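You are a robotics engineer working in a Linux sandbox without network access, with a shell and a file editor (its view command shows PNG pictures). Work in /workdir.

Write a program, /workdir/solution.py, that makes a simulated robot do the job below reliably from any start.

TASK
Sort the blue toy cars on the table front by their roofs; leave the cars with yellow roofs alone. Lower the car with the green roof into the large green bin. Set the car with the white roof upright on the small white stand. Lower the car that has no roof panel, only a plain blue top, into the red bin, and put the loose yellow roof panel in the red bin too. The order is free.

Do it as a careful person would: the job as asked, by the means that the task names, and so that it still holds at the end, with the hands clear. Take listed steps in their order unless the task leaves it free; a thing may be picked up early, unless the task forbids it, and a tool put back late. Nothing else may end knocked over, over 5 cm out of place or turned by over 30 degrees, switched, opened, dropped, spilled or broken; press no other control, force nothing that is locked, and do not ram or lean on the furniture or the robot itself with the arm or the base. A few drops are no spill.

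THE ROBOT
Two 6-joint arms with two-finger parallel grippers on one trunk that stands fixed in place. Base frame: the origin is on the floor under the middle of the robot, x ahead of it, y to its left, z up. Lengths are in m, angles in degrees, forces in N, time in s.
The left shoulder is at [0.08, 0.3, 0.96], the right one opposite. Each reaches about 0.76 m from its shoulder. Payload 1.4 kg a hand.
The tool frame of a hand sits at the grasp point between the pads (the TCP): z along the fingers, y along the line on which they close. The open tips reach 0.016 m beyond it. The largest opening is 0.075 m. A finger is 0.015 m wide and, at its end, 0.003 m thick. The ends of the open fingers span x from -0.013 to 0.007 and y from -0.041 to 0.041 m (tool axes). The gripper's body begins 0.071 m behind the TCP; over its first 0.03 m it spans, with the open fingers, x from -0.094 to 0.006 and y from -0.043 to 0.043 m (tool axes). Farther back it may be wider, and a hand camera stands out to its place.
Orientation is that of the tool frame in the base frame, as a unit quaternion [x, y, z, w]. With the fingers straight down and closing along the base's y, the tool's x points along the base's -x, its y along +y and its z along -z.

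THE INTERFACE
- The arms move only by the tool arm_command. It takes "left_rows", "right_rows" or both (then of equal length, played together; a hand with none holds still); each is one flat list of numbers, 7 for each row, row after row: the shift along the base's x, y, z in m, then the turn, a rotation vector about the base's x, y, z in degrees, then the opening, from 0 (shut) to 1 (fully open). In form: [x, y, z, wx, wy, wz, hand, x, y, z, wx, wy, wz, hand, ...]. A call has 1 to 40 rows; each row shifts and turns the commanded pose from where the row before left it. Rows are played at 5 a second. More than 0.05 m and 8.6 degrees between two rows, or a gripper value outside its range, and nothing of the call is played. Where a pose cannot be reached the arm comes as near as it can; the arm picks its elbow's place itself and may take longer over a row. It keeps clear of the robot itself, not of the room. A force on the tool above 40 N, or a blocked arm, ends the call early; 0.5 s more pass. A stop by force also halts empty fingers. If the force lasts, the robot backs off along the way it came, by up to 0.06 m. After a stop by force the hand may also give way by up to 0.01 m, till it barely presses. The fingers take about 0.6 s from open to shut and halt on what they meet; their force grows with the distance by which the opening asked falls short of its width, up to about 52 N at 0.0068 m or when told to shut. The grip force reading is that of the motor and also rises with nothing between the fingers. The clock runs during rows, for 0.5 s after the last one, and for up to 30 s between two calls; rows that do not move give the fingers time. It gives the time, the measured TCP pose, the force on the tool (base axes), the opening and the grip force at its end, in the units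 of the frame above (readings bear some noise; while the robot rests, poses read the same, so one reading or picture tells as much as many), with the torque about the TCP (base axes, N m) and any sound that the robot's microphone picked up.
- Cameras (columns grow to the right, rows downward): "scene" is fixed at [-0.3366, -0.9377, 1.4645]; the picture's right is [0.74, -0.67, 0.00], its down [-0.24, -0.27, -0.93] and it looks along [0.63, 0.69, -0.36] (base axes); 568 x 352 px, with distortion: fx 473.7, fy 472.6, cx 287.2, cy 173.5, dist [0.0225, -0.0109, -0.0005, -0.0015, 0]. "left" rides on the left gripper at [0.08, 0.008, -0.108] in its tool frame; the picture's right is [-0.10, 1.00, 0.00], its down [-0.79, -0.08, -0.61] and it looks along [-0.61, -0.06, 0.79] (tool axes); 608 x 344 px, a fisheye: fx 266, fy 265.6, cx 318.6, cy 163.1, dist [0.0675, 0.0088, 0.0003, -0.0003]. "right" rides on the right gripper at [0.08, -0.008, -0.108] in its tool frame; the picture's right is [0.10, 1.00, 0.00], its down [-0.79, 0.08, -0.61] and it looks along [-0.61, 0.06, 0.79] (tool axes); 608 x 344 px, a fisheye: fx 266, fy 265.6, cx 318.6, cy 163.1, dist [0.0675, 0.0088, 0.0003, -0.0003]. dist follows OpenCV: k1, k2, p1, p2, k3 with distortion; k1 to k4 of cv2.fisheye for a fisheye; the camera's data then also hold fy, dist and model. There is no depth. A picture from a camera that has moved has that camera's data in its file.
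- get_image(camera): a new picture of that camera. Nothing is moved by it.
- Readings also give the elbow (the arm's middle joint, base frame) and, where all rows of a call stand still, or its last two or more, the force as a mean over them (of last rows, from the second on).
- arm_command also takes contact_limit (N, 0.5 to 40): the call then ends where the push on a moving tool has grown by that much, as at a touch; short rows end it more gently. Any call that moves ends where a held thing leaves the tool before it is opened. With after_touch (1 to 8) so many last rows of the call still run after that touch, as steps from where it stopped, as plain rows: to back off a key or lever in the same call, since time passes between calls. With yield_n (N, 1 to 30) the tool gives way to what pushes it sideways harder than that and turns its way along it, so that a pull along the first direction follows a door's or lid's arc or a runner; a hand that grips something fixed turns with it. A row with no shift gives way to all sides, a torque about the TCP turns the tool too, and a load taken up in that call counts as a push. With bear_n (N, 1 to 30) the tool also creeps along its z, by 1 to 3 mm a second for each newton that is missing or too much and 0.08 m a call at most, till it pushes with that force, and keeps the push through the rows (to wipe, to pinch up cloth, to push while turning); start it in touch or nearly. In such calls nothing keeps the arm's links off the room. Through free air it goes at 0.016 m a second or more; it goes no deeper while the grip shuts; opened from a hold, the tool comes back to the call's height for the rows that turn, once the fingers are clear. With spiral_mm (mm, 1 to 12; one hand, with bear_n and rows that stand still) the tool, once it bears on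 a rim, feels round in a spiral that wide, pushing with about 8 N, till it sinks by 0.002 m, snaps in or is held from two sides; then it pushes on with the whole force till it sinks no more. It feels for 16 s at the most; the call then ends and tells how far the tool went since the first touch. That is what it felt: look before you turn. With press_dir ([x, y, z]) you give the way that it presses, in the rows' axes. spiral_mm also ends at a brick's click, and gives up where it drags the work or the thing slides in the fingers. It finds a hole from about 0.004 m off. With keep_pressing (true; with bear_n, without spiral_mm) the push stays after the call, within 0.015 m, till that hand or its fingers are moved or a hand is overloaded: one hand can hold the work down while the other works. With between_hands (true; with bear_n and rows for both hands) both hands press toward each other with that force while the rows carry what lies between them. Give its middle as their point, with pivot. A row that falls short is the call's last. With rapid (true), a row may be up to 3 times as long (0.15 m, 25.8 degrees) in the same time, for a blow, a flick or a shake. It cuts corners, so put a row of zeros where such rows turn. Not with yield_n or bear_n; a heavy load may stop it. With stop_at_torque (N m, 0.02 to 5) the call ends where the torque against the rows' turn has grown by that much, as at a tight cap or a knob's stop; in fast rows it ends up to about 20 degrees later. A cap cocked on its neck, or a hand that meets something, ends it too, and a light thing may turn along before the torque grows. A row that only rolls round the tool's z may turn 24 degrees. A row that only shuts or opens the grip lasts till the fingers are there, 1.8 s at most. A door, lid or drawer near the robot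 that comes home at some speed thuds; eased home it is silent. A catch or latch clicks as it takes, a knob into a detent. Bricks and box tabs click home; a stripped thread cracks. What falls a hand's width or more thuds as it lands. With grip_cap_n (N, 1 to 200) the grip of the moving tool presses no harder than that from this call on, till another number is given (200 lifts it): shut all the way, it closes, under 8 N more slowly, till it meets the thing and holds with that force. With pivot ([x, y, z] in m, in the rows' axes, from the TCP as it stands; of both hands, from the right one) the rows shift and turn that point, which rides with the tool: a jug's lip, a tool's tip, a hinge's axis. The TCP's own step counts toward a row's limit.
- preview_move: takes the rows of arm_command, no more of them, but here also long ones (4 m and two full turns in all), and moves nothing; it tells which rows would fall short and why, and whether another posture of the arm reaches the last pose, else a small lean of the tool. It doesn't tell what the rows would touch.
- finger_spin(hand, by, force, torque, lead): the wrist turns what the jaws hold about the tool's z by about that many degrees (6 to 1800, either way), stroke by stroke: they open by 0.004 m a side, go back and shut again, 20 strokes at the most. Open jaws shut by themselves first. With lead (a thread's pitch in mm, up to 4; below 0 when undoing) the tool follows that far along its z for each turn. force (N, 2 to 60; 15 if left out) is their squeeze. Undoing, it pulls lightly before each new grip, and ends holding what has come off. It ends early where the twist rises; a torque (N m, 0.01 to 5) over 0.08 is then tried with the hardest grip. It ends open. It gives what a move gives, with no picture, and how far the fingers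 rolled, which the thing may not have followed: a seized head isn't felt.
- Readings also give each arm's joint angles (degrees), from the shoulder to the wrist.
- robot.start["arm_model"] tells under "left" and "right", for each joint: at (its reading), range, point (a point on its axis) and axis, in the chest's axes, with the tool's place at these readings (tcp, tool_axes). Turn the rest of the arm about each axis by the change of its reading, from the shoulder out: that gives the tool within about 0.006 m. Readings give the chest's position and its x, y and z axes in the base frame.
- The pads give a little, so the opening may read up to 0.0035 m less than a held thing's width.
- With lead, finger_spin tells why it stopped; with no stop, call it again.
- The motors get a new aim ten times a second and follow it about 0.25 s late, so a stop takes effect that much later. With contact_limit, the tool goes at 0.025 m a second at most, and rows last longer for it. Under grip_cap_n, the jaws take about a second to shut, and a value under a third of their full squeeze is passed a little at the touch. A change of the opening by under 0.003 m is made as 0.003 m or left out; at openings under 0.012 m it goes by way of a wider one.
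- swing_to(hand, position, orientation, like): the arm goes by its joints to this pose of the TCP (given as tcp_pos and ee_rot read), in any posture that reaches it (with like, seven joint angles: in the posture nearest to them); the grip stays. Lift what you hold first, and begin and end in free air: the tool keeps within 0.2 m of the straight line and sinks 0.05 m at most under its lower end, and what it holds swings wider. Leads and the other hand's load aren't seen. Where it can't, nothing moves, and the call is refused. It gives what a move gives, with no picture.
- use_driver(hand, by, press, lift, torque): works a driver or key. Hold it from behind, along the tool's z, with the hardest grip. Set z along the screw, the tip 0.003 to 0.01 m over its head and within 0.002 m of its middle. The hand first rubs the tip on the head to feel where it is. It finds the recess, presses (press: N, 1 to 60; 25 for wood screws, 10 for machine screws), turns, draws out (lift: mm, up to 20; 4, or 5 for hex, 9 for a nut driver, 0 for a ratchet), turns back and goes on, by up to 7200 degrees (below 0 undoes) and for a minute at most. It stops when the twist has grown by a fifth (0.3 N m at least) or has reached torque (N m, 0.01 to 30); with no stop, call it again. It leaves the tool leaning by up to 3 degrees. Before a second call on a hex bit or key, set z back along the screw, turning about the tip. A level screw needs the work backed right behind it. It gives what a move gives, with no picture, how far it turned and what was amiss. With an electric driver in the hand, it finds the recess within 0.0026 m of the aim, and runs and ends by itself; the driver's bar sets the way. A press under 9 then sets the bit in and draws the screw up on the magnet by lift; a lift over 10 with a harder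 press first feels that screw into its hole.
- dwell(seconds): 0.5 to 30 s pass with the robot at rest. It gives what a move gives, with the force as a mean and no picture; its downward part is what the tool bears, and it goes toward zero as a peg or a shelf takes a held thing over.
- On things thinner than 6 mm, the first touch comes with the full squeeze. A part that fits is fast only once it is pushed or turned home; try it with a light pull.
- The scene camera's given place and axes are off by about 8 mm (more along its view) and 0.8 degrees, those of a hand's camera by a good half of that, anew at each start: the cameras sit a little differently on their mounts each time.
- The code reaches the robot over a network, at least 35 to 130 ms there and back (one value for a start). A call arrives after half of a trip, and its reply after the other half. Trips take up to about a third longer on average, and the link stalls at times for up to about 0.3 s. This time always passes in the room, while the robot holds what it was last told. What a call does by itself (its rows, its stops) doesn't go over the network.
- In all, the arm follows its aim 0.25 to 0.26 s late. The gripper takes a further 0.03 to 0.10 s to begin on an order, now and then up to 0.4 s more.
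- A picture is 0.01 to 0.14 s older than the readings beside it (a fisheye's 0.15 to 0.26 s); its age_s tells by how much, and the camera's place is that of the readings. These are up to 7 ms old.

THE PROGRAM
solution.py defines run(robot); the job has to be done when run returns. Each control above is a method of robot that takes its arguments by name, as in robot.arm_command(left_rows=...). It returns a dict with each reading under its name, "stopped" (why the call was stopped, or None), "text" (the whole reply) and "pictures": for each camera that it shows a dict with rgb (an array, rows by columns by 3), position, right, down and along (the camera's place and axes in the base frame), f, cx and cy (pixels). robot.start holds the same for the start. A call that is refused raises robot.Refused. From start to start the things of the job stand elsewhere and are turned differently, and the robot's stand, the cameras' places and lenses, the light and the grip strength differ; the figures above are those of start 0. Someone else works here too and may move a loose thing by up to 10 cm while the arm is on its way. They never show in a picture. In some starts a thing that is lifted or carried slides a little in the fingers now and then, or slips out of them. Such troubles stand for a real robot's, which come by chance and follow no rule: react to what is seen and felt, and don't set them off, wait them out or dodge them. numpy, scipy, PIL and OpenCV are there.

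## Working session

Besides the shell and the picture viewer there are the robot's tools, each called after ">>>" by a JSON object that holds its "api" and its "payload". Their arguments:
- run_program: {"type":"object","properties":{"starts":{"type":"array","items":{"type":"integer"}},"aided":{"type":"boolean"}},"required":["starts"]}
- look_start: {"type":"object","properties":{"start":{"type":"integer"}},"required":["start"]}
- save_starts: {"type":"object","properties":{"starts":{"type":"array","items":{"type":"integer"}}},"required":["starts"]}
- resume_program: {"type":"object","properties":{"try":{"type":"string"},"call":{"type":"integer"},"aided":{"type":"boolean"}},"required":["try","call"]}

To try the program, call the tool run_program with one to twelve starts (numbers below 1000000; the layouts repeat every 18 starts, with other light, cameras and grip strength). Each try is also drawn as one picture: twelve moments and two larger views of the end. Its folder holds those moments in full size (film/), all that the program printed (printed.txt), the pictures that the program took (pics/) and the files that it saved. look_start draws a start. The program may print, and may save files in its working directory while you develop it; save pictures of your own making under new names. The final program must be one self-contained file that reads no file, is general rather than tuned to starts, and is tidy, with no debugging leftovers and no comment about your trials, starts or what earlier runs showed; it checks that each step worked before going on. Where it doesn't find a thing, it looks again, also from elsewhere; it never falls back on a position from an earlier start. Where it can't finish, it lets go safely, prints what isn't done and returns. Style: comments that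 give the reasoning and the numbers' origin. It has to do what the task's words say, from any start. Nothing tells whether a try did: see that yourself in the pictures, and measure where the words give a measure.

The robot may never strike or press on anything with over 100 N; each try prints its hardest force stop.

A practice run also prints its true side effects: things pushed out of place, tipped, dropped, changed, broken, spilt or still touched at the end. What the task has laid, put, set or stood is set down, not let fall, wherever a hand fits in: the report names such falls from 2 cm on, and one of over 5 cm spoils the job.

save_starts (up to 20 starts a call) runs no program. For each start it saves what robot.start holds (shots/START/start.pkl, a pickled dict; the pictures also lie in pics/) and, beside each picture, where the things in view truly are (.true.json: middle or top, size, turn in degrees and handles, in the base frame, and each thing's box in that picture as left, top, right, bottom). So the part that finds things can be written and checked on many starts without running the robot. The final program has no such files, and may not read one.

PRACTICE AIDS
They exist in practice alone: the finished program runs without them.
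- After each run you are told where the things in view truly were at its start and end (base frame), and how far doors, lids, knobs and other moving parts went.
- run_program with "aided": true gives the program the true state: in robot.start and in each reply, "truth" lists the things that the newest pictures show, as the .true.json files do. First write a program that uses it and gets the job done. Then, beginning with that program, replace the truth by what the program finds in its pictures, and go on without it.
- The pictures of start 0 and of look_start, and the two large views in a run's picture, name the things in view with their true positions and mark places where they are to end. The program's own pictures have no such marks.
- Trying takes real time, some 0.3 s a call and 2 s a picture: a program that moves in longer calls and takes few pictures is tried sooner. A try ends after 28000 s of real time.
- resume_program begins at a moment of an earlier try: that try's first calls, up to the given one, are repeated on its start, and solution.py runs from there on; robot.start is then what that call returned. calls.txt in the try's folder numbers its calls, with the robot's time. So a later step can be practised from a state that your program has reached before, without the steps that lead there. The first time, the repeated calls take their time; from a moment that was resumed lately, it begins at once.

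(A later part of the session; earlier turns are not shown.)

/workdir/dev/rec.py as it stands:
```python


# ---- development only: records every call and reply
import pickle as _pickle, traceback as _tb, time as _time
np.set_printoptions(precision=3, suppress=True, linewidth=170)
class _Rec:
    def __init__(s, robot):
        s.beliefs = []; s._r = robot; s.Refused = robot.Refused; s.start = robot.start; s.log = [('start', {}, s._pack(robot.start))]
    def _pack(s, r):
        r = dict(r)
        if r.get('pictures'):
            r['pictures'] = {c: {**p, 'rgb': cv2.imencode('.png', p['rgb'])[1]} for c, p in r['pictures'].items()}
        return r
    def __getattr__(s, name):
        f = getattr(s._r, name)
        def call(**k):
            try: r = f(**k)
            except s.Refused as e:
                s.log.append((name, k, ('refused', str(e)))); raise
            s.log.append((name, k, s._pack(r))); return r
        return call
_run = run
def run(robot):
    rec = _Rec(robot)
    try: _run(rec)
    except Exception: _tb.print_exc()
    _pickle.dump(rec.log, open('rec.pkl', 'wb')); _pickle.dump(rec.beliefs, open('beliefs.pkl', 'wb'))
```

>>> {"api": "run_program", "payload": {"starts": [76,77,78,79,80,81,82,84,85,86,87,88], "aided": true}}

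```text
start 76: the program ran to its end; ended at 288 s after 157 calls; force stops 0; side effects: none; picture: runs/031_start76/film.png
truly, at the start (base frame, m): toy car middle [0.475, -0.095, 0.885], turned -90.0 degrees; good parts bin middle [0.505, -0.25, 0.912], turned -90.0 degrees; toy car middle [0.475, -0.42, 0.885], turned -90.0 degrees; car stand top [0.687, 0.042, 0.888], turned -35.0 degrees; toy car middle [0.481, 0.142, 0.885], turned 5.0 degrees; reject bin middle [0.474, 0.431, 0.912], turned 1.0 degrees; car roof middle [0.488, 0.06, 0.853], turned -90.0 degrees; rear right wheel middle [0.44, 0.189, 0.867], turned to 0.4 degrees (shut 0.0, open 360.0); front left wheel middle [0.426, -0.457, 0.867], turned to 0.0 degrees (shut 0.0, open 360.0); car roof middle [0.492, -0.42, 0.911], turned -90.0 degrees; front right wheel middle [0.449, 0.089, 0.867], turned to 0.4 degrees (shut 0.0, open 360.0); car roof middle [0.532, 0.611, 0.933], turned -90.0 degrees; toy car middle [0.519, 0.612, 0.904], turned -90.0 degrees; front left wheel middle [0.426, -0.132, 0.867], turned to 0.0 degrees (shut 0.0, open 360.0); front right wheel middle [0.426, -0.058, 0.867], turned to 0.0 degrees (shut 0.0, open 360.0); lot card middle [0.495, -0.755, 0.85], turned -86.0 degrees
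truly, at the end (base frame, m): toy car middle [0.507, -0.244, 0.889], turned -83.0 degrees; good parts bin middle [0.505, -0.25, 0.912], turned -90.0 degrees; toy car middle [0.686, 0.042, 0.915], turned -35.0 degrees; toy car middle [0.471, 0.44, 0.889], turned -177.0 degrees; reject bin middle [0.474, 0.431, 0.912], turned 1.0 degrees; roof screw middle [0.472, 0.416, 0.916], turned -177.0 degrees; rear left wheel middle [0.436, 0.387, 0.871], turned to 3.7 degrees (shut 0.0, open 360.0); car roof middle [0.524, -0.242, 0.915], turned -83.0 degrees; rear right wheel middle [0.51, 0.391, 0.871], turned to 13.9 degrees (shut 0.0, open 360.0); front right wheel middle [0.505, 0.49, 0.871], turned to 21.5 degrees (shut 0.0, open 360.0); car roof middle [0.532, 0.611, 0.933], turned -90.0 degrees
truly, parts that move: rear right wheel turns from 0 (shut) to 360 (open) degrees: 0.4 at the start, -4.3 to 14.1 on the way, 13.9 at the end; front left wheel turns from 0 (shut) to 360 (open) degrees: 0 at the start, 0 to 0 on the way, 0 at the end; front right wheel turns from 0 (shut) to 360 (open) degrees: 0.4 at the start, 0.4 to 1.5 on the way, 1.5 at the end; front left wheel turns from 0 (shut) to 360 (open) degrees: 0 at the start, 0 to 0 on the way, 0 at the end; front right wheel turns from 0 (shut) to 360 (open) degrees: 0 at the start, 0 to 0 on the way, -0 at the end; front right wheel turns from 0 (shut) to 360 (open) degrees: 0.4 at the start, -3.2 to 21.5 on the way, 21.5 at the end; rear right wheel turns from 0 (shut) to 360 (open) degrees: 0.4 at the start, 0.4 to 0.4 on the way, 0.4 at the end; rear right wheel turns from 0 (shut) to 360 (open) degrees: 0 at the start, 0 to 0 on the way, 0 at the end
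Done: the car with the green roof has been set down in its place, the green bin
Done: the loose yellow roof panel has been set down in its place, the red bin
Done: the car with no roof panel has been set down in its place, the red bin
Done: the car with the white roof has been set down in its place, the white stand

start 77: the program ran to its end; ended at 329 s after 188 calls; force stops 0; side effects: none; picture: runs/031_start77/film.png
truly, at the start (base frame, m): toy car middle [0.475, -0.095, 0.885], turned -90.0 degrees; good parts bin middle [0.505, -0.25, 0.912], turned -90.0 degrees; toy car middle [0.475, -0.42, 0.885], turned -90.0 degrees; car stand top [0.687, 0.042, 0.888], turned -35.0 degrees; toy car middle [0.53, 0.109, 0.885], turned 67.0 degrees; reject bin middle [0.543, 0.399, 0.912], turned -170.0 degrees; car roof middle [0.491, 0.057, 0.853], turned -92.0 degrees; front left wheel middle [0.426, -0.457, 0.867], turned to 0.0 degrees (shut 0.0, open 360.0); car roof middle [0.492, -0.42, 0.911], turned -90.0 degrees; rear right wheel middle [0.469, 0.096, 0.867], turned to 154.0 degrees (shut 0.0, open 360.0); rear left wheel middle [0.526, -0.457, 0.867], turned to 0.0 degrees (shut 0.0, open 360.0); front left wheel middle [0.473, 0.575, 0.878], turned to 0.1 degrees (shut 0.0, open 360.0); front right wheel middle [0.561, 0.056, 0.867], turned to 210.2 degrees (shut 0.0, open 360.0); car roof middle [0.532, 0.611, 0.933], turned -90.0 degrees; toy car middle [0.519, 0.612, 0.904], turned -90.0 degrees; rear left wheel middle [0.572, 0.574, 0.894], turned to 0.1 degrees (shut 0.0, open 360.0)
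truly, at the end (base frame, m): toy car middle [0.557, -0.275, 0.889], turned -96.0 degrees; good parts bin middle [0.561, -0.271, 0.912], turned -90.0 degrees; toy car middle [0.684, 0.041, 0.915], turned -35.0 degrees; car stand top [0.687, 0.042, 0.888], turned -35.0 degrees; toy car middle [0.553, 0.416, 0.889], turned -172.0 degrees; reject bin middle [0.543, 0.399, 0.912], turned -170.0 degrees; car roof middle [0.575, -0.277, 0.915], turned -96.0 degrees; front left wheel middle [0.473, 0.575, 0.878], turned to 0.1 degrees (shut 0.0, open 360.0); car roof middle [0.532, 0.611, 0.933], turned -90.0 degrees
truly, parts that move: front left wheel turns from 0 (shut) to 360 (open) degrees: 0 at the start, 0 to 0 on the way, 0 at the end; rear right wheel turns from 0 (shut) to 360 (open) degrees: 154 at the start, -2.2 to 165.6 on the way, 159.8 at the end; rear left wheel turns from 0 (shut) to 360 (open) degrees: 0 at the start, 0 to 0 on the way, 0 at the end; front left wheel turns from 0 (shut) to 360 (open) degrees: 0.1 at the start, 0.1 to 0.1 on the way, 0.1 at the end; front right wheel turns from 0 (shut) to 360 (open) degrees: 210.2 at the start, -4.3 to 241.9 on the way, 241.9 at the end; rear left wheel turns from 0 (shut) to 360 (open) degrees: 0.1 at the start, 0.1 to 0.1 on the way, 0.1 at the end; rear left wheel turns from 0 (shut) to 360 (open) degrees: 0 at the start, -2.5 to 205 on the way, -0 at the end; front left wheel turns from 0 (shut) to 360 (open) degrees: 0 at the start, 0 to 0 on the way, 0 at the end
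the left arm was stopped: stopped in row 5 (left hand): the held thing left the tool; the commanded pose is now the measured one
Done: the car with the green roof has been set down in its place, the green bin
Done: the loose yellow roof panel has been set down in its place, the red bin
Done: the car with no roof panel has been set down in its place, the red bin
Done: the car with the white roof has been set down in its place, the white stand

start 78: the program ran to its end; ended at 429 s after 240 calls; force stops 0; side effects: none; picture: runs/031_start78/film.png
truly, at the start (base frame, m): toy car middle [0.425, -0.095, 0.885], turned -90.0 degrees; good parts bin middle [0.455, -0.25, 0.912], turned -90.0 degrees; toy car middle [0.425, -0.42, 0.885], turned -90.0 degrees; car stand top [0.637, 0.042, 0.888], turned -35.0 degrees; toy car middle [0.415, 0.104, 0.888], turned -25.0 degrees; reject bin middle [0.529, 0.346, 0.912], turned 69.0 degrees; car roof middle [0.437, 0.06, 0.853], turned -90.0 degrees; front left wheel middle [0.376, -0.457, 0.867], turned to 0.0 degrees (shut 0.0, open 360.0); rear right wheel middle [0.403, 0.165, 0.867], turned to 2.9 degrees (shut 0.0, open 360.0); car roof middle [0.442, -0.42, 0.911], turned -90.0 degrees; roof screw middle [0.426, 0.128, 0.914], turned -25.0 degrees; front right wheel middle [0.361, 0.075, 0.873], turned to 0.1 degrees (shut 0.0, open 360.0); rear left wheel middle [0.47, 0.134, 0.867], turned to -0.1 degrees (shut 0.0, open 360.0); rear left wheel middle [0.476, -0.457, 0.867], turned to 0.0 degrees (shut 0.0, open 360.0); front left wheel middle [0.427, 0.043, 0.873], turned to 6.9 degrees (shut 0.0, open 360.0); front left wheel middle [0.423, 0.575, 0.878], turned to 0.1 degrees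 (shut 0.0, open 360.0)
truly, at the end (base frame, m): toy car middle [0.449, -0.255, 0.889], turned -98.0 degrees; good parts bin middle [0.455, -0.251, 0.912], turned -90.0 degrees; toy car middle [0.635, 0.041, 0.915], turned -35.0 degrees; car stand top [0.637, 0.042, 0.888], turned -35.0 degrees; toy car middle [0.517, 0.357, 0.889], turned -114.0 degrees; reject bin middle [0.529, 0.346, 0.912], turned 69.0 degrees; front left wheel middle [0.395, -0.285, 0.871], turned to 40.2 degrees (shut 0.0, open 360.0); car roof middle [0.466, -0.257, 0.915], turned -98.0 degrees; rear left wheel middle [0.494, -0.298, 0.871], turned to -127.9 degrees (shut 0.0, open 360.0); front left wheel middle [0.423, 0.575, 0.878], turned to 0.1 degrees (shut 0.0, open 360.0); spare screw middle [0.57, -0.376, 0.858], turned 10.0 degrees; car roof middle [0.482, 0.611, 0.933], turned -90.0 degrees; spare screw middle [0.58, -0.388, 0.859], turned -55.0 degrees; spare screw middle [0.589, -0.375, 0.858], turned -70.0 degrees; parts tray middle [0.582, -0.4, 0.862], turned -92.0 degrees; toy car middle [0.469, 0.612, 0.904], turned -90.0 degrees
truly, parts that move: front left wheel turns from 0 (shut) to 360 (open) degrees: 0 at the start, 0 to 0 on the way, 0 at the end; rear right wheel turns from 0 (shut) to 360 (open) degrees: 2.9 at the start, -141.8 to 2.9 on the way, -0.2 at the end; front right wheel turns from 0 (shut) to 360 (open) degrees: 0.1 at the start, -24.5 to 58.2 on the way, 0.1 at the end; rear left wheel turns from 0 (shut) to 360 (open) degrees: -0.1 at the start, -0.1 to -0.1 on the way, -0.1 at the end; rear left wheel turns from 0 (shut) to 360 (open) degrees: 0 at the start, 0 to 0 on the way, 0 at the end; front left wheel turns from 0 (shut) to 360 (open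) degrees: 6.9 at the start, 6.9 to 6.9 on the way, 6.9 at the end; front left wheel turns from 0 (shut) to 360 (open) degrees: 0.1 at the start, 0.1 to 0.1 on the way, 0.1 at the end; front left wheel turns from 0 (shut) to 360 (open) degrees: 0 at the start, -30.2 to 40.2 on the way, -10.5 at the end
the right arm was stopped: stopped in row 5 (right hand): the held thing left the tool; the commanded pose is now the measured one
the car with no roof panel is not in the hand as it should be
Done: the car with the green roof has been set down in its place, the green bin
Done: the loose yellow roof panel has been set down in its place, the red bin
Done: the car with no roof panel has been set down in its place, the red bin
Done: the car with the white roof has been set down in its place, the white stand

start 79: the program ran to its end; ended at 272 s after 159 calls; force stops 0; side effects: none; picture: runs/031_start79/film.png
truly, at the start (base frame, m): toy car middle [0.475, -0.045, 0.885], turned -90.0 degrees; good parts bin middle [0.505, -0.2, 0.912], turned -90.0 degrees; toy car middle [0.475, -0.37, 0.885], turned -90.0 degrees; car stand top [0.687, 0.092, 0.888], turned -35.0 degrees; toy car middle [0.414, 0.157, 0.885], turned 116.0 degrees; reject bin middle [0.527, 0.476, 0.912], turned -97.0 degrees; car roof middle [0.487, 0.108, 0.853], turned -88.0 degrees; front left wheel middle [0.442, 0.211, 0.867], turned to -281.5 degrees (shut 0.0, open 360.0); bonnet screw middle [0.444, 0.171, 0.893], turned 116.0 degrees; front left wheel middle [0.426, -0.407, 0.867], turned to 0.0 degrees (shut 0.0, open 360.0); rear left wheel middle [0.352, 0.167, 0.867], turned to -270.3 degrees (shut 0.0, open 360.0); front right wheel middle [0.426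, -0.333, 0.867], turned to 0.0 degrees (shut 0.0, open 360.0); roof screw middle [0.393, 0.146, 0.912], turned 116.0 degrees; front right wheel middle [0.475, 0.145, 0.867], turned to -255.5 degrees (shut 0.0, open 360.0); rear right wheel middle [0.385, 0.101, 0.867], turned to -304.7 degrees (shut 0.0, open 360.0); car roof middle [0.492, -0.37, 0.911], turned -90.0 degrees
truly, at the end (base frame, m): toy car middle [0.507, -0.196, 0.889], turned -84.0 degrees; good parts bin middle [0.505, -0.2, 0.912], turned -90.0 degrees; toy car middle [0.684, 0.092, 0.915], turned -35.0 degrees; reject bin middle [0.527, 0.476, 0.912], turned -97.0 degrees; front left wheel middle [0.462, -0.238, 0.871], turned to 12.8 degrees (shut 0.0, open 360.0); car roof middle [0.524, -0.195, 0.915], turned -84.0 degrees
truly, parts that move: front left wheel turns from 0 (shut) to 360 (open) degrees: -281.5 at the start, -281.5 to -281.5 on the way, -281.5 at the end; front left wheel turns from 0 (shut) to 360 (open) degrees: 0 at the start, 0 to 0 on the way, 0 at the end; rear left wheel turns from 0 (shut) to 360 (open) degrees: -270.3 at the start, -270.3 to 0.3 on the way, -0 at the end; front right wheel turns from 0 (shut) to 360 (open) degrees: 0 at the start, 0 to 0 on the way, 0 at the end; front right wheel turns from 0 (shut) to 360 (open) degrees: -255.5 at the start, -255.5 to -254.2 on the way, -254.2 at the end; rear right wheel turns from 0 (shut) to 360 (open) degrees: -304.7 at the start, -330.7 to 1.1 on the way, -330.7 at the end; front right wheel turns from 0 (shut) to 360 (open) degrees: 0 at the start, -255.5 to 0 on the way, -241.7 at the end; rear left wheel turns from 0 (shut) to 360 (open) degrees: 0 at the start, 0 to 0 on the way, 0 at the end
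Done: the car with the green roof has been set down in its place, the green bin
Done: the loose yellow roof panel has been set down in its place, the red bin
Done: the car with no roof panel has been set down in its place, the red bin
Done: the car with the white roof has been set down in its place, the white stand

start 80: the program ran to its end; ended at 280 s after 154 calls; force stops 0; side effects: none; picture: runs/031_start80/film.png
truly, at the start (base frame, m): toy car middle [0.475, -0.145, 0.885], turned -90.0 degrees; good parts bin middle [0.506, -0.296, 0.912], turned -89.0 degrees; toy car middle [0.475, -0.47, 0.885], turned -90.0 degrees; car stand top [0.687, -0.008, 0.888], turned -35.0 degrees; toy car middle [0.483, 0.137, 0.885], turned -92.0 degrees; reject bin middle [0.472, 0.352, 0.912], turned -13.0 degrees; car roof middle [0.488, 0.01, 0.853], turned -90.0 degrees; front left wheel middle [0.426, -0.182, 0.867], turned to 0.0 degrees (shut 0.0, open 360.0); car roof middle [0.492, -0.145, 0.911], turned -90.0 degrees; car roof middle [0.492, -0.47, 0.911], turned -90.0 degrees; rear right wheel middle [0.526, -0.108, 0.867], turned to 0.0 degrees (shut 0.0, open 360.0); front right wheel middle [0.426, -0.108, 0.867], turned to 0.0 degrees (shut 0.0, open 360.0); parts tray middle [0.632, -0.45, 0.862], turned -92.0 degrees; rear left wheel middle [0.526, -0.507, 0.867], turned to 0.0 degrees (shut 0.0, open 360.0); front left wheel middle [0.426, -0.507, 0.867], turned to 0.0 degrees (shut 0.0, open 360.0); start button middle [0.719, -0.285, 0.887], slid to -0.0 (shut 0.0, open 0.003)
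truly, at the end (base frame, m): toy car middle [0.506, -0.293, 0.889], turned -82.0 degrees; good parts bin middle [0.534, -0.312, 0.912], turned -88.0 degrees; toy car middle [0.685, -0.006, 0.915], turned -34.0 degrees; toy car middle [0.475, 0.331, 0.889], turned 176.0 degrees; reject bin middle [0.475, 0.351, 0.912], turned -12.0 degrees; car roof middle [0.523, -0.291, 0.915], turned -82.0 degrees; rear right wheel middle [0.507, 0.277, 0.871], turned to -10.3 degrees (shut 0.0, open 360.0); front right wheel middle [0.515, 0.377, 0.871], turned to -1.0 degrees (shut 0.0, open 360.0); toy car middle [0.519, 0.562, 0.904], turned -90.0 degrees
truly, parts that move: front left wheel turns from 0 (shut) to 360 (open) degrees: 0 at the start, 0 to 0 on the way, 0 at the end; rear right wheel turns from 0 (shut) to 360 (open) degrees: 0 at the start, -10.3 to 0.6 on the way, -10.3 at the end; front right wheel turns from 0 (shut) to 360 (open) degrees: 0 at the start, -1.6 to 0.7 on the way, -1 at the end; rear left wheel turns from 0 (shut) to 360 (open) degrees: 0 at the start, -47.8 to 1.4 on the way, -47.8 at the end; front left wheel turns from 0 (shut) to 360 (open) degrees: 0 at the start, 0 to 0 on the way, 0 at the end; start button slides from 0 (shut) to 3 (open) mm: -0 at the start, -0 to -0 on the way, -0 at the end; front right wheel turns from 0 (shut) to 360 (open) degrees: 0.3 at the start, 0.3 to 0.3 on the way, 0.3 at the end; front right wheel turns from 0 (shut) to 360 (open) degrees: 0 at the start, 0 to 0 on the way, 0 at the end
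Done: the car with the green roof has been set down in its place, the green bin
Done: the loose yellow roof panel has been set down in its place, the red bin
Done: the car with no roof panel has been set down in its place, the red bin
Done: the car with the white roof has been set down in its place, the white stand

start 81: the program ran to its end; ended at 379 s after 194 calls; force stops 0; side effects: none; picture: runs/031_start81/film.png
truly, at the start (base frame, m): toy car middle [0.425, -0.095, 0.885], turned -90.0 degrees; good parts bin middle [0.49, -0.243, 0.912], turned 85.0 degrees; toy car middle [0.425, -0.42, 0.885], turned -90.0 degrees; car stand top [0.637, 0.042, 0.888], turned -35.0 degrees; toy car middle [0.441, 0.133, 0.885], turned 81.0 degrees; reject bin middle [0.482, 0.4, 0.912], turned 163.0 degrees; car roof middle [0.438, 0.06, 0.853], turned -90.0 degrees; front right wheel middle [0.376, -0.383, 0.867], turned to 0.0 degrees (shut 0.0, open 360.0); front left wheel middle [0.376, -0.457, 0.867], turned to 0.0 degrees (shut 0.0, open 360.0); car roof middle [0.442, -0.42, 0.911], turned -90.0 degrees; rear left wheel middle [0.476, -0.457, 0.867], turned to 0.0 degrees (shut 0.0, open 360.0); front left wheel middle [0.376, -0.132, 0.867], turned to 0.0 degrees (shut 0.0, open 360.0); spare screw middle [0.57, -0.376, 0.858], turned 10.0 degrees; spare screw middle [0.58, -0.388, 0.859], turned -55.0 degrees; spare screw middle [0.58, -0.406, 0.858], turned -130.0 degrees; parts tray middle [0.582, -0.4, 0.862], turned -92.0 degrees
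truly, at the end (base frame, m): toy car middle [0.48, -0.237, 0.889], turned -89.0 degrees; good parts bin middle [0.49, -0.243, 0.912], turned 85.0 degrees; toy car middle [0.636, 0.042, 0.915], turned -35.0 degrees; car stand top [0.637, 0.042, 0.888], turned -35.0 degrees; reject bin middle [0.481, 0.4, 0.912], turned 163.0 degrees; car roof middle [0.498, -0.237, 0.915], turned -89.0 degrees; front left wheel middle [0.423, 0.575, 0.878], turned to 0.1 degrees (shut 0.0, open 360.0); spare screw middle [0.57, -0.376, 0.858], turned 10.0 degrees; direction switch middle [0.666, -0.415, 1.039], slid to -0.005 (shut -0.005, open 0.005); spare screw middle [0.58, -0.388, 0.859], turned -55.0 degrees; spare screw middle [0.589, -0.375, 0.858], turned -70.0 degrees; spare screw middle [0.58, -0.406, 0.858], turned -130.0 degrees; parts tray middle [0.582, -0.4, 0.862], turned -92.0 degrees; car roof middle [0.482, 0.611, 0.933], turned -90.0 degrees; spare screw middle [0.594, -0.388, 0.858], turned 15.0 degrees; toy car middle [0.469, 0.612, 0.904], turned -90.0 degrees
truly, parts that move: front right wheel turns from 0 (shut) to 360 (open) degrees: 0 at the start, 0 to 42.1 on the way, 42.1 at the end; front left wheel turns from 0 (shut) to 360 (open) degrees: 0 at the start, 0 to 0 on the way, 0 at the end; rear left wheel turns from 0 (shut) to 360 (open) degrees: 0 at the start, -0.7 to 25.1 on the way, 0 at the end; front left wheel turns from 0 (shut) to 360 (open) degrees: 0 at the start, 0 to 0 on the way, 0 at the end; rear right wheel turns from 0 (shut) to 360 (open) degrees: 0.3 at the start, -7 to 25.5 on the way, 5.3 at the end; front right wheel turns from 0 (shut) to 360 (open) degrees: 0 at the start, 0 to 0 on the way, 0 at the end; rear left wheel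 turns from 0 (shut) to 360 (open) degrees: 0.3 at the start, 0.3 to 0.3 on the way, 0.3 at the end; rear left wheel turns from 0 (shut) to 360 (open) degrees: 0 at the start, 0 to 0 on the way, 0 at the end
the left arm was stopped: stopped in row 5 (left hand): the held thing left the tool; the commanded pose is now the measured one
Done: the car with the green roof has been set down in its place, the green bin
Done: the loose yellow roof panel has been set down in its place, the red bin
Done: the car with no roof panel has been set down in its place, the red bin
Done: the car with the white roof has been set down in its place, the white stand

start 82: the program ran to its end; ended at 360 s after 225 calls; force stops 0; side effects: none; picture: runs/031_start82/film.png
truly, at the start (base frame, m): toy car middle [0.475, -0.095, 0.885], turned -90.0 degrees; good parts bin middle [0.505, -0.25, 0.912], turned -90.0 degrees; toy car middle [0.475, -0.42, 0.885], turned -90.0 degrees; car stand top [0.687, 0.042, 0.888], turned -35.0 degrees; toy car middle [0.479, 0.158, 0.885], turned 54.0 degrees; reject bin middle [0.593, 0.416, 0.912], turned -69.0 degrees; car roof middle [0.486, 0.058, 0.853], turned -90.0 degrees; rear right wheel middle [0.416, 0.158, 0.867], turned to -20.0 degrees (shut 0.0, open 360.0); front left wheel middle [0.426, -0.457, 0.867], turned to 0.0 degrees (shut 0.0, open 360.0); car roof middle [0.492, -0.42, 0.911], turned -90.0 degrees; front right wheel middle [0.498, 0.1, 0.867], turned to -24.7 degrees (shut 0.0, open 360.0); rear left wheel middle [0.526, -0.457, 0.867], turned to 0.0 degrees (shut 0.0, open 360.0); front left wheel middle [0.473, 0.575, 0.878], turned to 0.1 degrees (shut 0.0, open 360.0); bonnet screw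 middle [0.485, 0.612, 0.907], turned -90.0 degrees; car roof middle [0.532, 0.611, 0.933], turned -90.0 degrees; toy car middle [0.519, 0.612, 0.904], turned -90.0 degrees
truly, at the end (base frame, m): toy car middle [0.502, -0.246, 0.889], turned -84.0 degrees; good parts bin middle [0.505, -0.25, 0.912], turned -90.0 degrees; toy car middle [0.685, 0.04, 0.915], turned -36.0 degrees; car stand top [0.687, 0.042, 0.888], turned -35.0 degrees; toy car middle [0.603, 0.42, 0.889], turned 118.0 degrees; reject bin middle [0.593, 0.417, 0.912], turned -69.0 degrees; car roof middle [0.519, -0.245, 0.915], turned -84.0 degrees; front left wheel middle [0.473, 0.575, 0.878], turned to 0.1 degrees (shut 0.0, open 360.0); spare screw middle [0.62, -0.376, 0.858], turned 10.0 degrees; car roof middle [0.532, 0.611, 0.933], turned -90.0 degrees
truly, parts that move: rear right wheel turns from 0 (shut) to 360 (open) degrees: -20 at the start, -115.3 to 0.4 on the way, -98.8 at the end; front left wheel turns from 0 (shut) to 360 (open) degrees: 0 at the start, 0 to 0 on the way, 0 at the end; front right wheel turns from 0 (shut) to 360 (open) degrees: -24.7 at the start, -24.7 to 79.5 on the way, 23.2 at the end; rear left wheel turns from 0 (shut) to 360 (open) degrees: 0 at the start, -91.6 to 0.3 on the way, -0 at the end; front left wheel turns from 0 (shut) to 360 (open) degrees: 0.1 at the start, 0.1 to 0.1 on the way, 0.1 at the end; front left wheel turns from 0 (shut) to 360 (open) degrees: 0 at the start, 0 to 0 on the way, 0 at the end; front right wheel turns from 0 (shut) to 360 (open) degrees: 0 at the start, 0 to 0.8 on the way, 0.8 at the end; front right wheel turns from 0 (shut) to 360 (open) degrees: -24.7 at the start, -24.8 to -24.7 on the way, -24.8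 at the end
the right arm was stopped: stopped in row 4 (right hand): the held thing left the tool; the commanded pose is now the measured one
the left arm was stopped: stopped in row 4 (left hand): the held thing left the tool; the commanded pose is now the measured one
Done: the car with the green roof has been set down in its place, the green bin
Done: the loose yellow roof panel has been set down in its place, the red bin
Done: the car with no roof panel has been set down in its place, the red bin
Done: the car with the white roof has been set down in its place, the white stand

start 84: the program ran to its end; ended at 293 s after 157 calls; force stops 0; side effects: none; picture: runs/031_start84/film.png
truly, at the start (base frame, m): toy car middle [0.475, -0.095, 0.885], turned -90.0 degrees; good parts bin middle [0.551, -0.239, 0.912], turned -89.0 degrees; toy car middle [0.475, -0.42, 0.885], turned -90.0 degrees; car stand top [0.687, 0.042, 0.888], turned -35.0 degrees; toy car middle [0.498, 0.143, 0.888], turned 32.0 degrees; reject bin middle [0.507, 0.371, 0.912], turned -93.0 degrees; car roof middle [0.488, 0.06, 0.853], turned -89.0 degrees; rear right wheel middle [0.441, 0.165, 0.867], turned to -0.6 degrees (shut 0.0, open 360.0); roof screw middle [0.485, 0.165, 0.914], turned 32.0 degrees; front right wheel middle [0.494, 0.081, 0.873], turned to 11.6 degrees (shut 0.0, open 360.0); front left wheel middle [0.426, -0.457, 0.867], turned to 0.0 degrees (shut 0.0, open 360.0); front left wheel middle [0.426, -0.132, 0.867], turned to 0.0 degrees (shut 0.0, open 360.0); car roof middle [0.492, -0.42, 0.911], turned -90.0 degrees; roof screw middle [0.499, -0.42, 0.912], turned -90.0 degrees; bonnet screw middle [0.442, -0.095, 0.893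], turned -90.0 degrees; front right wheel middle [0.426, -0.058, 0.867], turned to 0.0 degrees (shut 0.0, open 360.0)
truly, at the end (base frame, m): toy car middle [0.56, -0.245, 0.889], turned -96.0 degrees; good parts bin middle [0.551, -0.239, 0.912], turned -89.0 degrees; toy car middle [0.687, 0.038, 0.915], turned -35.0 degrees; car stand top [0.687, 0.042, 0.888], turned -35.0 degrees; toy car middle [0.492, 0.372, 0.889], turned 77.0 degrees; reject bin middle [0.507, 0.37, 0.912], turned -93.0 degrees; front left wheel middle [0.507, -0.276, 0.871], turned to -1.2 degrees (shut 0.0, open 360.0); car roof middle [0.577, -0.247, 0.915], turned -96.0 degrees
truly, parts that move: rear right wheel turns from 0 (shut) to 360 (open) degrees: -0.6 at the start, -26.2 to 4.8 on the way, -21.5 at the end; front right wheel turns from 0 (shut) to 360 (open) degrees: 11.6 at the start, 11.6 to 11.8 on the way, 11.8 at the end; front left wheel turns from 0 (shut) to 360 (open) degrees: 0 at the start, 0 to 0 on the way, 0 at the end; front left wheel turns from 0 (shut) to 360 (open) degrees: 0 at the start, 0 to 0 on the way, 0 at the end; front right wheel turns from 0 (shut) to 360 (open) degrees: 0 at the start, 0 to 0 on the way, 0 at the end; front right wheel turns from 0 (shut) to 360 (open) degrees: 0 at the start, -12 to 26.7 on the way, 26.7 at the end; rear left wheel turns from 0 (shut) to 360 (open) degrees: 0 at the start, -11.5 to 0.3 on the way, 0 at the end; front left wheel turns from 0 (shut) to 360 (open) degrees: 0.1 at the start, 0.1 to 0.1 on the way, 0.1 at the end
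Done: the car with the green roof has been set down in its place, the green bin
Done: the loose yellow roof panel has been set down in its place, the red bin
Done: the car with no roof panel has been set down in its place, the red bin
Done: the car with the white roof has been set down in its place, the white stand

start 85: the program ran to its end; ended at 239 s after 134 calls; force stops 0; side effects: none; picture: runs/031_start85/film.png
truly, at the start (base frame, m): toy car middle [0.475, -0.145, 0.885], turned -90.0 degrees; good parts bin middle [0.505, -0.3, 0.912], turned -90.0 degrees; toy car middle [0.475, -0.47, 0.885], turned -90.0 degrees; car stand top [0.687, -0.008, 0.888], turned -35.0 degrees; toy car middle [0.468, 0.162, 0.885], turned -65.0 degrees; reject bin middle [0.505, 0.394, 0.912], turned 110.0 degrees; car roof middle [0.488, 0.01, 0.853], turned -90.0 degrees; front right wheel middle [0.408, 0.175, 0.867], turned to 0.3 degrees (shut 0.0, open 360.0); front left wheel middle [0.426, -0.182, 0.867], turned to 0.0 degrees (shut 0.0, open 360.0); roof screw middle [0.499, -0.145, 0.912], turned -90.0 degrees; car roof middle [0.492, -0.145, 0.911], turned -90.0 degrees; bonnet screw middle [0.442, -0.145, 0.893], turned -90.0 degrees; car roof middle [0.492, -0.47, 0.911], turned -90.0 degrees; front left wheel middle [0.439, 0.108, 0.867], turned to 0.3 degrees (shut 0.0, open 360.0); rear right wheel middle [0.526, -0.108, 0.867], turned to 0.0 degrees (shut 0.0, open 360.0); parts tray middle [0.632, -0.45, 0.862], turned -92.0 degrees
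truly, at the end (base frame, m): toy car middle [0.504, -0.304, 0.889], turned -96.0 degrees; good parts bin middle [0.505, -0.3, 0.912], turned -90.0 degrees; toy car middle [0.688, -0.009, 0.915], turned -35.0 degrees; reject bin middle [0.505, 0.394, 0.912], turned 110.0 degrees; car roof middle [0.521, -0.306, 0.915], turned -96.0 degrees
truly, parts that move: front right wheel turns from 0 (shut) to 360 (open) degrees: 0.3 at the start, -1.1 to 21 on the way, -1.1 at the end; front left wheel turns from 0 (shut) to 360 (open) degrees: 0 at the start, 0 to 0.3 on the way, 0.3 at the end; front left wheel turns from 0 (shut) to 360 (open) degrees: 0.3 at the start, 0.3 to 0.3 on the way, 0.3 at the end; rear right wheel turns from 0 (shut) to 360 (open) degrees: 0 at the start, -3.9 to 0.3 on the way, -1.4 at the end; front left wheel turns from 0 (shut) to 360 (open) degrees: 0 at the start, 0 to 10.3 on the way, 10.3 at the end; rear left wheel turns from 0 (shut) to 360 (open) degrees: 0 at the start, 0 to 0.3 on the way, -0 at the end; front right wheel turns from 0 (shut) to 360 (open) degrees: 0.3 at the start, 0.3 to 0.3 on the way, 0.3 at the end; front right wheel turns from 0 (shut) to 360 (open) degrees: 0 at the start, 0 to 0 on the way, 0 at the end
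Done: the car with the green roof has been set down in its place, the green bin
Done: the loose yellow roof panel has been set down in its place, the red bin
Done: the car with no roof panel has been set down in its place, the red bin
Done: the car with the white roof has been set down in its place, the white stand

start 86: the program ran to its end; ended at 349 s after 182 calls; force stops 0; side effects: none; picture: runs/031_start86/film.png
truly, at the start (base frame, m): toy car middle [0.525, -0.045, 0.885], turned -90.0 degrees; good parts bin middle [0.555, -0.2, 0.912], turned -90.0 degrees; toy car middle [0.525, -0.37, 0.885], turned -90.0 degrees; car stand top [0.737, 0.092, 0.888], turned -35.0 degrees; toy car middle [0.496, 0.145, 0.885], turned 141.0 degrees; reject bin middle [0.518, 0.412, 0.912], turned -7.0 degrees; car roof middle [0.538, 0.11, 0.853], turned -91.0 degrees; front right wheel middle [0.476, -0.333, 0.867], turned to 0.0 degrees (shut 0.0, open 360.0); front left wheel middle [0.476, -0.407, 0.867], turned to 0.0 degrees (shut 0.0, open 360.0); rear left wheel middle [0.436, 0.129, 0.867], turned to -78.0 degrees (shut 0.0, open 360.0); roof screw middle [0.481, 0.127, 0.912], turned 141.0 degrees; car roof middle [0.542, -0.37, 0.911], turned -90.0 degrees; front left wheel middle [0.476, -0.082, 0.867], turned to 0.0 degrees (shut 0.0, open 360.0); front right wheel middle [0.556, 0.161, 0.867], turned to -51.3 degrees (shut 0.0, open 360.0); rear right wheel middle [0.493, 0.083, 0.867], turned to -108.2 degrees (shut 0.0, open 360.0); rear left wheel middle [0.576, -0.407, 0.867], turned to 0.0 degrees (shut 0.0, open 360.0)
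truly, at the end (base frame, m): toy car middle [0.567, -0.195, 0.889], turned -82.0 degrees; good parts bin middle [0.555, -0.2, 0.912], turned -90.0 degrees; toy car middle [0.736, 0.092, 0.915], turned -35.0 degrees; car stand top [0.737, 0.092, 0.888], turned -35.0 degrees; toy car middle [0.525, 0.419, 0.889], turned 163.0 degrees; reject bin middle [0.52, 0.412, 0.912], turned -7.0 degrees; car roof middle [0.584, -0.192, 0.915], turned -82.0 degrees
truly, parts that move: front right wheel turns from 0 (shut) to 360 (open) degrees: 0 at the start, 0 to 0 on the way, 0 at the end; front left wheel turns from 0 (shut) to 360 (open) degrees: 0 at the start, 0 to 0 on the way, 0 at the end; rear left wheel turns from 0 (shut) to 360 (open) degrees: -78 at the start, -78 to -78 on the way, -78 at the end; front left wheel turns from 0 (shut) to 360 (open) degrees: 0 at the start, 0 to 0 on the way, 0 at the end; front right wheel turns from 0 (shut) to 360 (open) degrees: -51.3 at the start, -51.3 to -51.3 on the way, -51.3 at the end; rear right wheel turns from 0 (shut) to 360 (open) degrees: -108.2 at the start, -108.2 to 1 on the way, -103.2 at the end; rear left wheel turns from 0 (shut) to 360 (open) degrees: 0 at the start, 0 to 0 on the way, 0 at the end; rear left wheel turns from 0 (shut) to 360 (open) degrees: 0 at the start, -82 to 0.9 on the way, 0.9 at the end
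Done: the car with the green roof has been set down in its place, the green bin
Done: the loose yellow roof panel has been set down in its place, the red bin
Done: the car with no roof panel has been set down in its place, the red bin
Done: the car with the white roof has been set down in its place, the white stand

start 87: the program ran to its end; ended at 253 s after 147 calls; force stops 0; side effects: none; picture: runs/031_start87/film.png
truly, at the start (base frame, m): toy car middle [0.475, -0.095, 0.885], turned -90.0 degrees; good parts bin middle [0.539, -0.265, 0.912], turned -90.0 degrees; toy car middle [0.475, -0.42, 0.885], turned -90.0 degrees; car stand top [0.687, 0.042, 0.888], turned -35.0 degrees; toy car middle [0.479, 0.155, 0.885], turned -100.0 degrees; reject bin middle [0.587, 0.433, 0.912], turned 108.0 degrees; car roof middle [0.488, 0.06, 0.853], turned -90.0 degrees; bonnet screw middle [0.446, 0.161, 0.893], turned -100.0 degrees; front left wheel middle [0.426, -0.457, 0.867], turned to 0.0 degrees (shut 0.0, open 360.0); front left wheel middle [0.424, 0.127, 0.867], turned to 0.3 degrees (shut 0.0, open 360.0); car roof middle [0.492, -0.42, 0.911], turned -90.0 degrees; roof screw middle [0.499, -0.42, 0.912], turned -90.0 degrees; bonnet screw middle [0.442, -0.095, 0.893], turned -90.0 degrees; roof screw middle [0.503, 0.151, 0.912], turned -100.0 degrees; front right wheel middle [0.426, -0.058, 0.867], turned to 0.0 degrees (shut 0.0, open 360.0); rear left wheel middle [0.526, -0.457, 0.867], turned to 0.0 degrees (shut 0.0, open 360.0)
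truly, at the end (base frame, m): toy car middle [0.538, -0.271, 0.889], turned -97.0 degrees; good parts bin middle [0.539, -0.265, 0.912], turned -91.0 degrees; toy car middle [0.684, 0.041, 0.915], turned -35.0 degrees; car stand top [0.687, 0.042, 0.888], turned -35.0 degrees; reject bin middle [0.587, 0.433, 0.912], turned 108.0 degrees; car roof middle [0.556, -0.273, 0.915], turned -97.0 degrees; front left wheel middle [0.473, 0.575, 0.878], turned to 0.1 degrees (shut 0.0, open 360.0); car roof middle [0.532, 0.611, 0.933], turned -90.0 degrees
truly, parts that move: front left wheel turns from 0 (shut) to 360 (open) degrees: 0 at the start, 0 to 0 on the way, 0 at the end; front left wheel turns from 0 (shut) to 360 (open) degrees: 0.3 at the start, 0.3 to 0.3 on the way, 0.3 at the end; front right wheel turns from 0 (shut) to 360 (open) degrees: 0 at the start, -3.5 to 23.6 on the way, -3.5 at the end; rear left wheel turns from 0 (shut) to 360 (open) degrees: 0 at the start, -0.6 to 1.5 on the way, -0 at the end; front left wheel turns from 0 (shut) to 360 (open) degrees: 0 at the start, -0.6 to 22.5 on the way, 0.1 at the end; front left wheel turns from 0 (shut) to 360 (open) degrees: 0.1 at the start, 0.1 to 0.1 on the way, 0.1 at the end; rear right wheel turns from 0 (shut) to 360 (open) degrees: 0.3 at the start, -3.5 to 2 on the way, -3.5 at the end; front right wheel turns from 0 (shut) to 360 (open) degrees: 0.3 at the start, 0.3 to 0.3 on the way, 0.3 at the end
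Done: the car with the green roof has been set down in its place, the green bin
Done: the loose yellow roof panel has been set down in its place, the red bin
Done: the car with no roof panel has been set down in its place, the red bin
Done: the car with the white roof has been set down in its place, the white stand

start 88: the program ran to its end; ended at 351 s after 198 calls; force stops 0; side effects: none; picture: runs/031_start88/film.png
truly, at the start (base frame, m): toy car middle [0.475, -0.045, 0.885], turned -90.0 degrees; good parts bin middle [0.505, -0.2, 0.912], turned -90.0 degrees; toy car middle [0.475, -0.37, 0.885], turned -90.0 degrees; car stand top [0.687, 0.092, 0.888], turned -35.0 degrees; toy car middle [0.507, 0.21, 0.885], turned 60.0 degrees; reject bin middle [0.488, 0.446, 0.912], turned 78.0 degrees; car roof middle [0.488, 0.11, 0.853], turned -90.0 degrees; rear right wheel middle [0.444, 0.204, 0.867], turned to 0.3 degrees (shut 0.0, open 360.0); front left wheel middle [0.426, -0.407, 0.867], turned to 0.0 degrees (shut 0.0, open 360.0); front right wheel middle [0.426, -0.333, 0.867], turned to 0.0 degrees (shut 0.0, open 360.0); bonnet screw middle [0.442, -0.37, 0.893], turned -90.0 degrees; bonnet screw middle [0.536, 0.193, 0.893], turned 60.0 degrees; front right wheel middle [0.531, 0.154, 0.867], turned to 0.3 degrees (shut 0.0, open 360.0); car roof middle [0.492, -0.37, 0.911], turned -90.0 degrees; rear left wheel middle [0.526, -0.407, 0.867], turned to 0.0 degrees (shut 0.0, open 360.0); front right wheel middle [0.426, -0.008, 0.867], turned to 0.0 degrees (shut 0.0, open 360.0)
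truly, at the end (base frame, m): toy car middle [0.561, -0.219, 0.889], turned -82.0 degrees; good parts bin middle [0.559, -0.223, 0.912], turned -90.0 degrees; toy car middle [0.689, 0.091, 0.915], turned -35.0 degrees; car stand top [0.687, 0.092, 0.888], turned -35.0 degrees; reject bin middle [0.488, 0.445, 0.912], turned 78.0 degrees; car roof middle [0.578, -0.217, 0.915], turned -82.0 degrees; spare screw middle [0.62, -0.326, 0.858], turned 10.0 degrees
truly, parts that move: rear right wheel turns from 0 (shut) to 360 (open) degrees: 0.3 at the start, -4.5 to 5.1 on the way, -2.9 at the end; front left wheel turns from 0 (shut) to 360 (open) degrees: 0 at the start, -0.1 to 15.5 on the way, 2.7 at the end; front right wheel turns from 0 (shut) to 360 (open) degrees: 0 at the start, 0 to 0 on the way, 0 at the end; front right wheel turns from 0 (shut) to 360 (open) degrees: 0.3 at the start, 0.3 to 0.3 on the way, 0.3 at the end; rear left wheel turns from 0 (shut) to 360 (open) degrees: 0 at the start, -3 to 0.5 on the way, -3 at the end; front right wheel turns from 0 (shut) to 360 (open) degrees: 0 at the start, 0 to 4.7 on the way, 4.7 at the end; front left wheel turns from 0 (shut) to 360 (open) degrees: 0 at the start, 0 to 0 on the way, 0 at the end; front right wheel turns from 0 (shut) to 360 (open) degrees: 0 at the start, -0.8 to 14.4 on the way, -0.8 at the end
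the green bin is not where it was
Done: the car with the green roof has been set down in its place, the green bin
Done: the loose yellow roof panel has been set down in its place, the red bin
Done: the car with no roof panel has been set down in its place, the red bin
Done: the car with the white roof has been set down in its place, the white stand
```

```bash
cd /workdir; ls; cat build.sh; ls runs | tail -15; wc -l src/*
```

```text
__pycache__
build.sh
dev
pics
runs
shots
solution.py
src
src_027
src_028
src_029
start0
truthlist.py
v
#!/bin/sh
cd /workdir
if [ "$1" = final ]; then cat src/*.py > solution.py; else cat src/*.py dev/trace.py dev/rec.py > solution.py; fi
python -m py_compile solution.py && wc -l solution.py
029_start74
029_start75
030_start75
031_start76
031_start77
031_start78
031_start79
031_start80
031_start81
031_start82
031_start84
031_start85
031_start86
031_start87
031_start88
   27 src/00_head.py
  123 src/10_geometry.py
  148 src/20_arm.py
  176 src/30_shapes.py
  203 src/40_picture.py
  412 src/50_world.py
  158 src/60_room.py
  183 src/70_plan.py
  339 src/80_job.py
 1769 total
```

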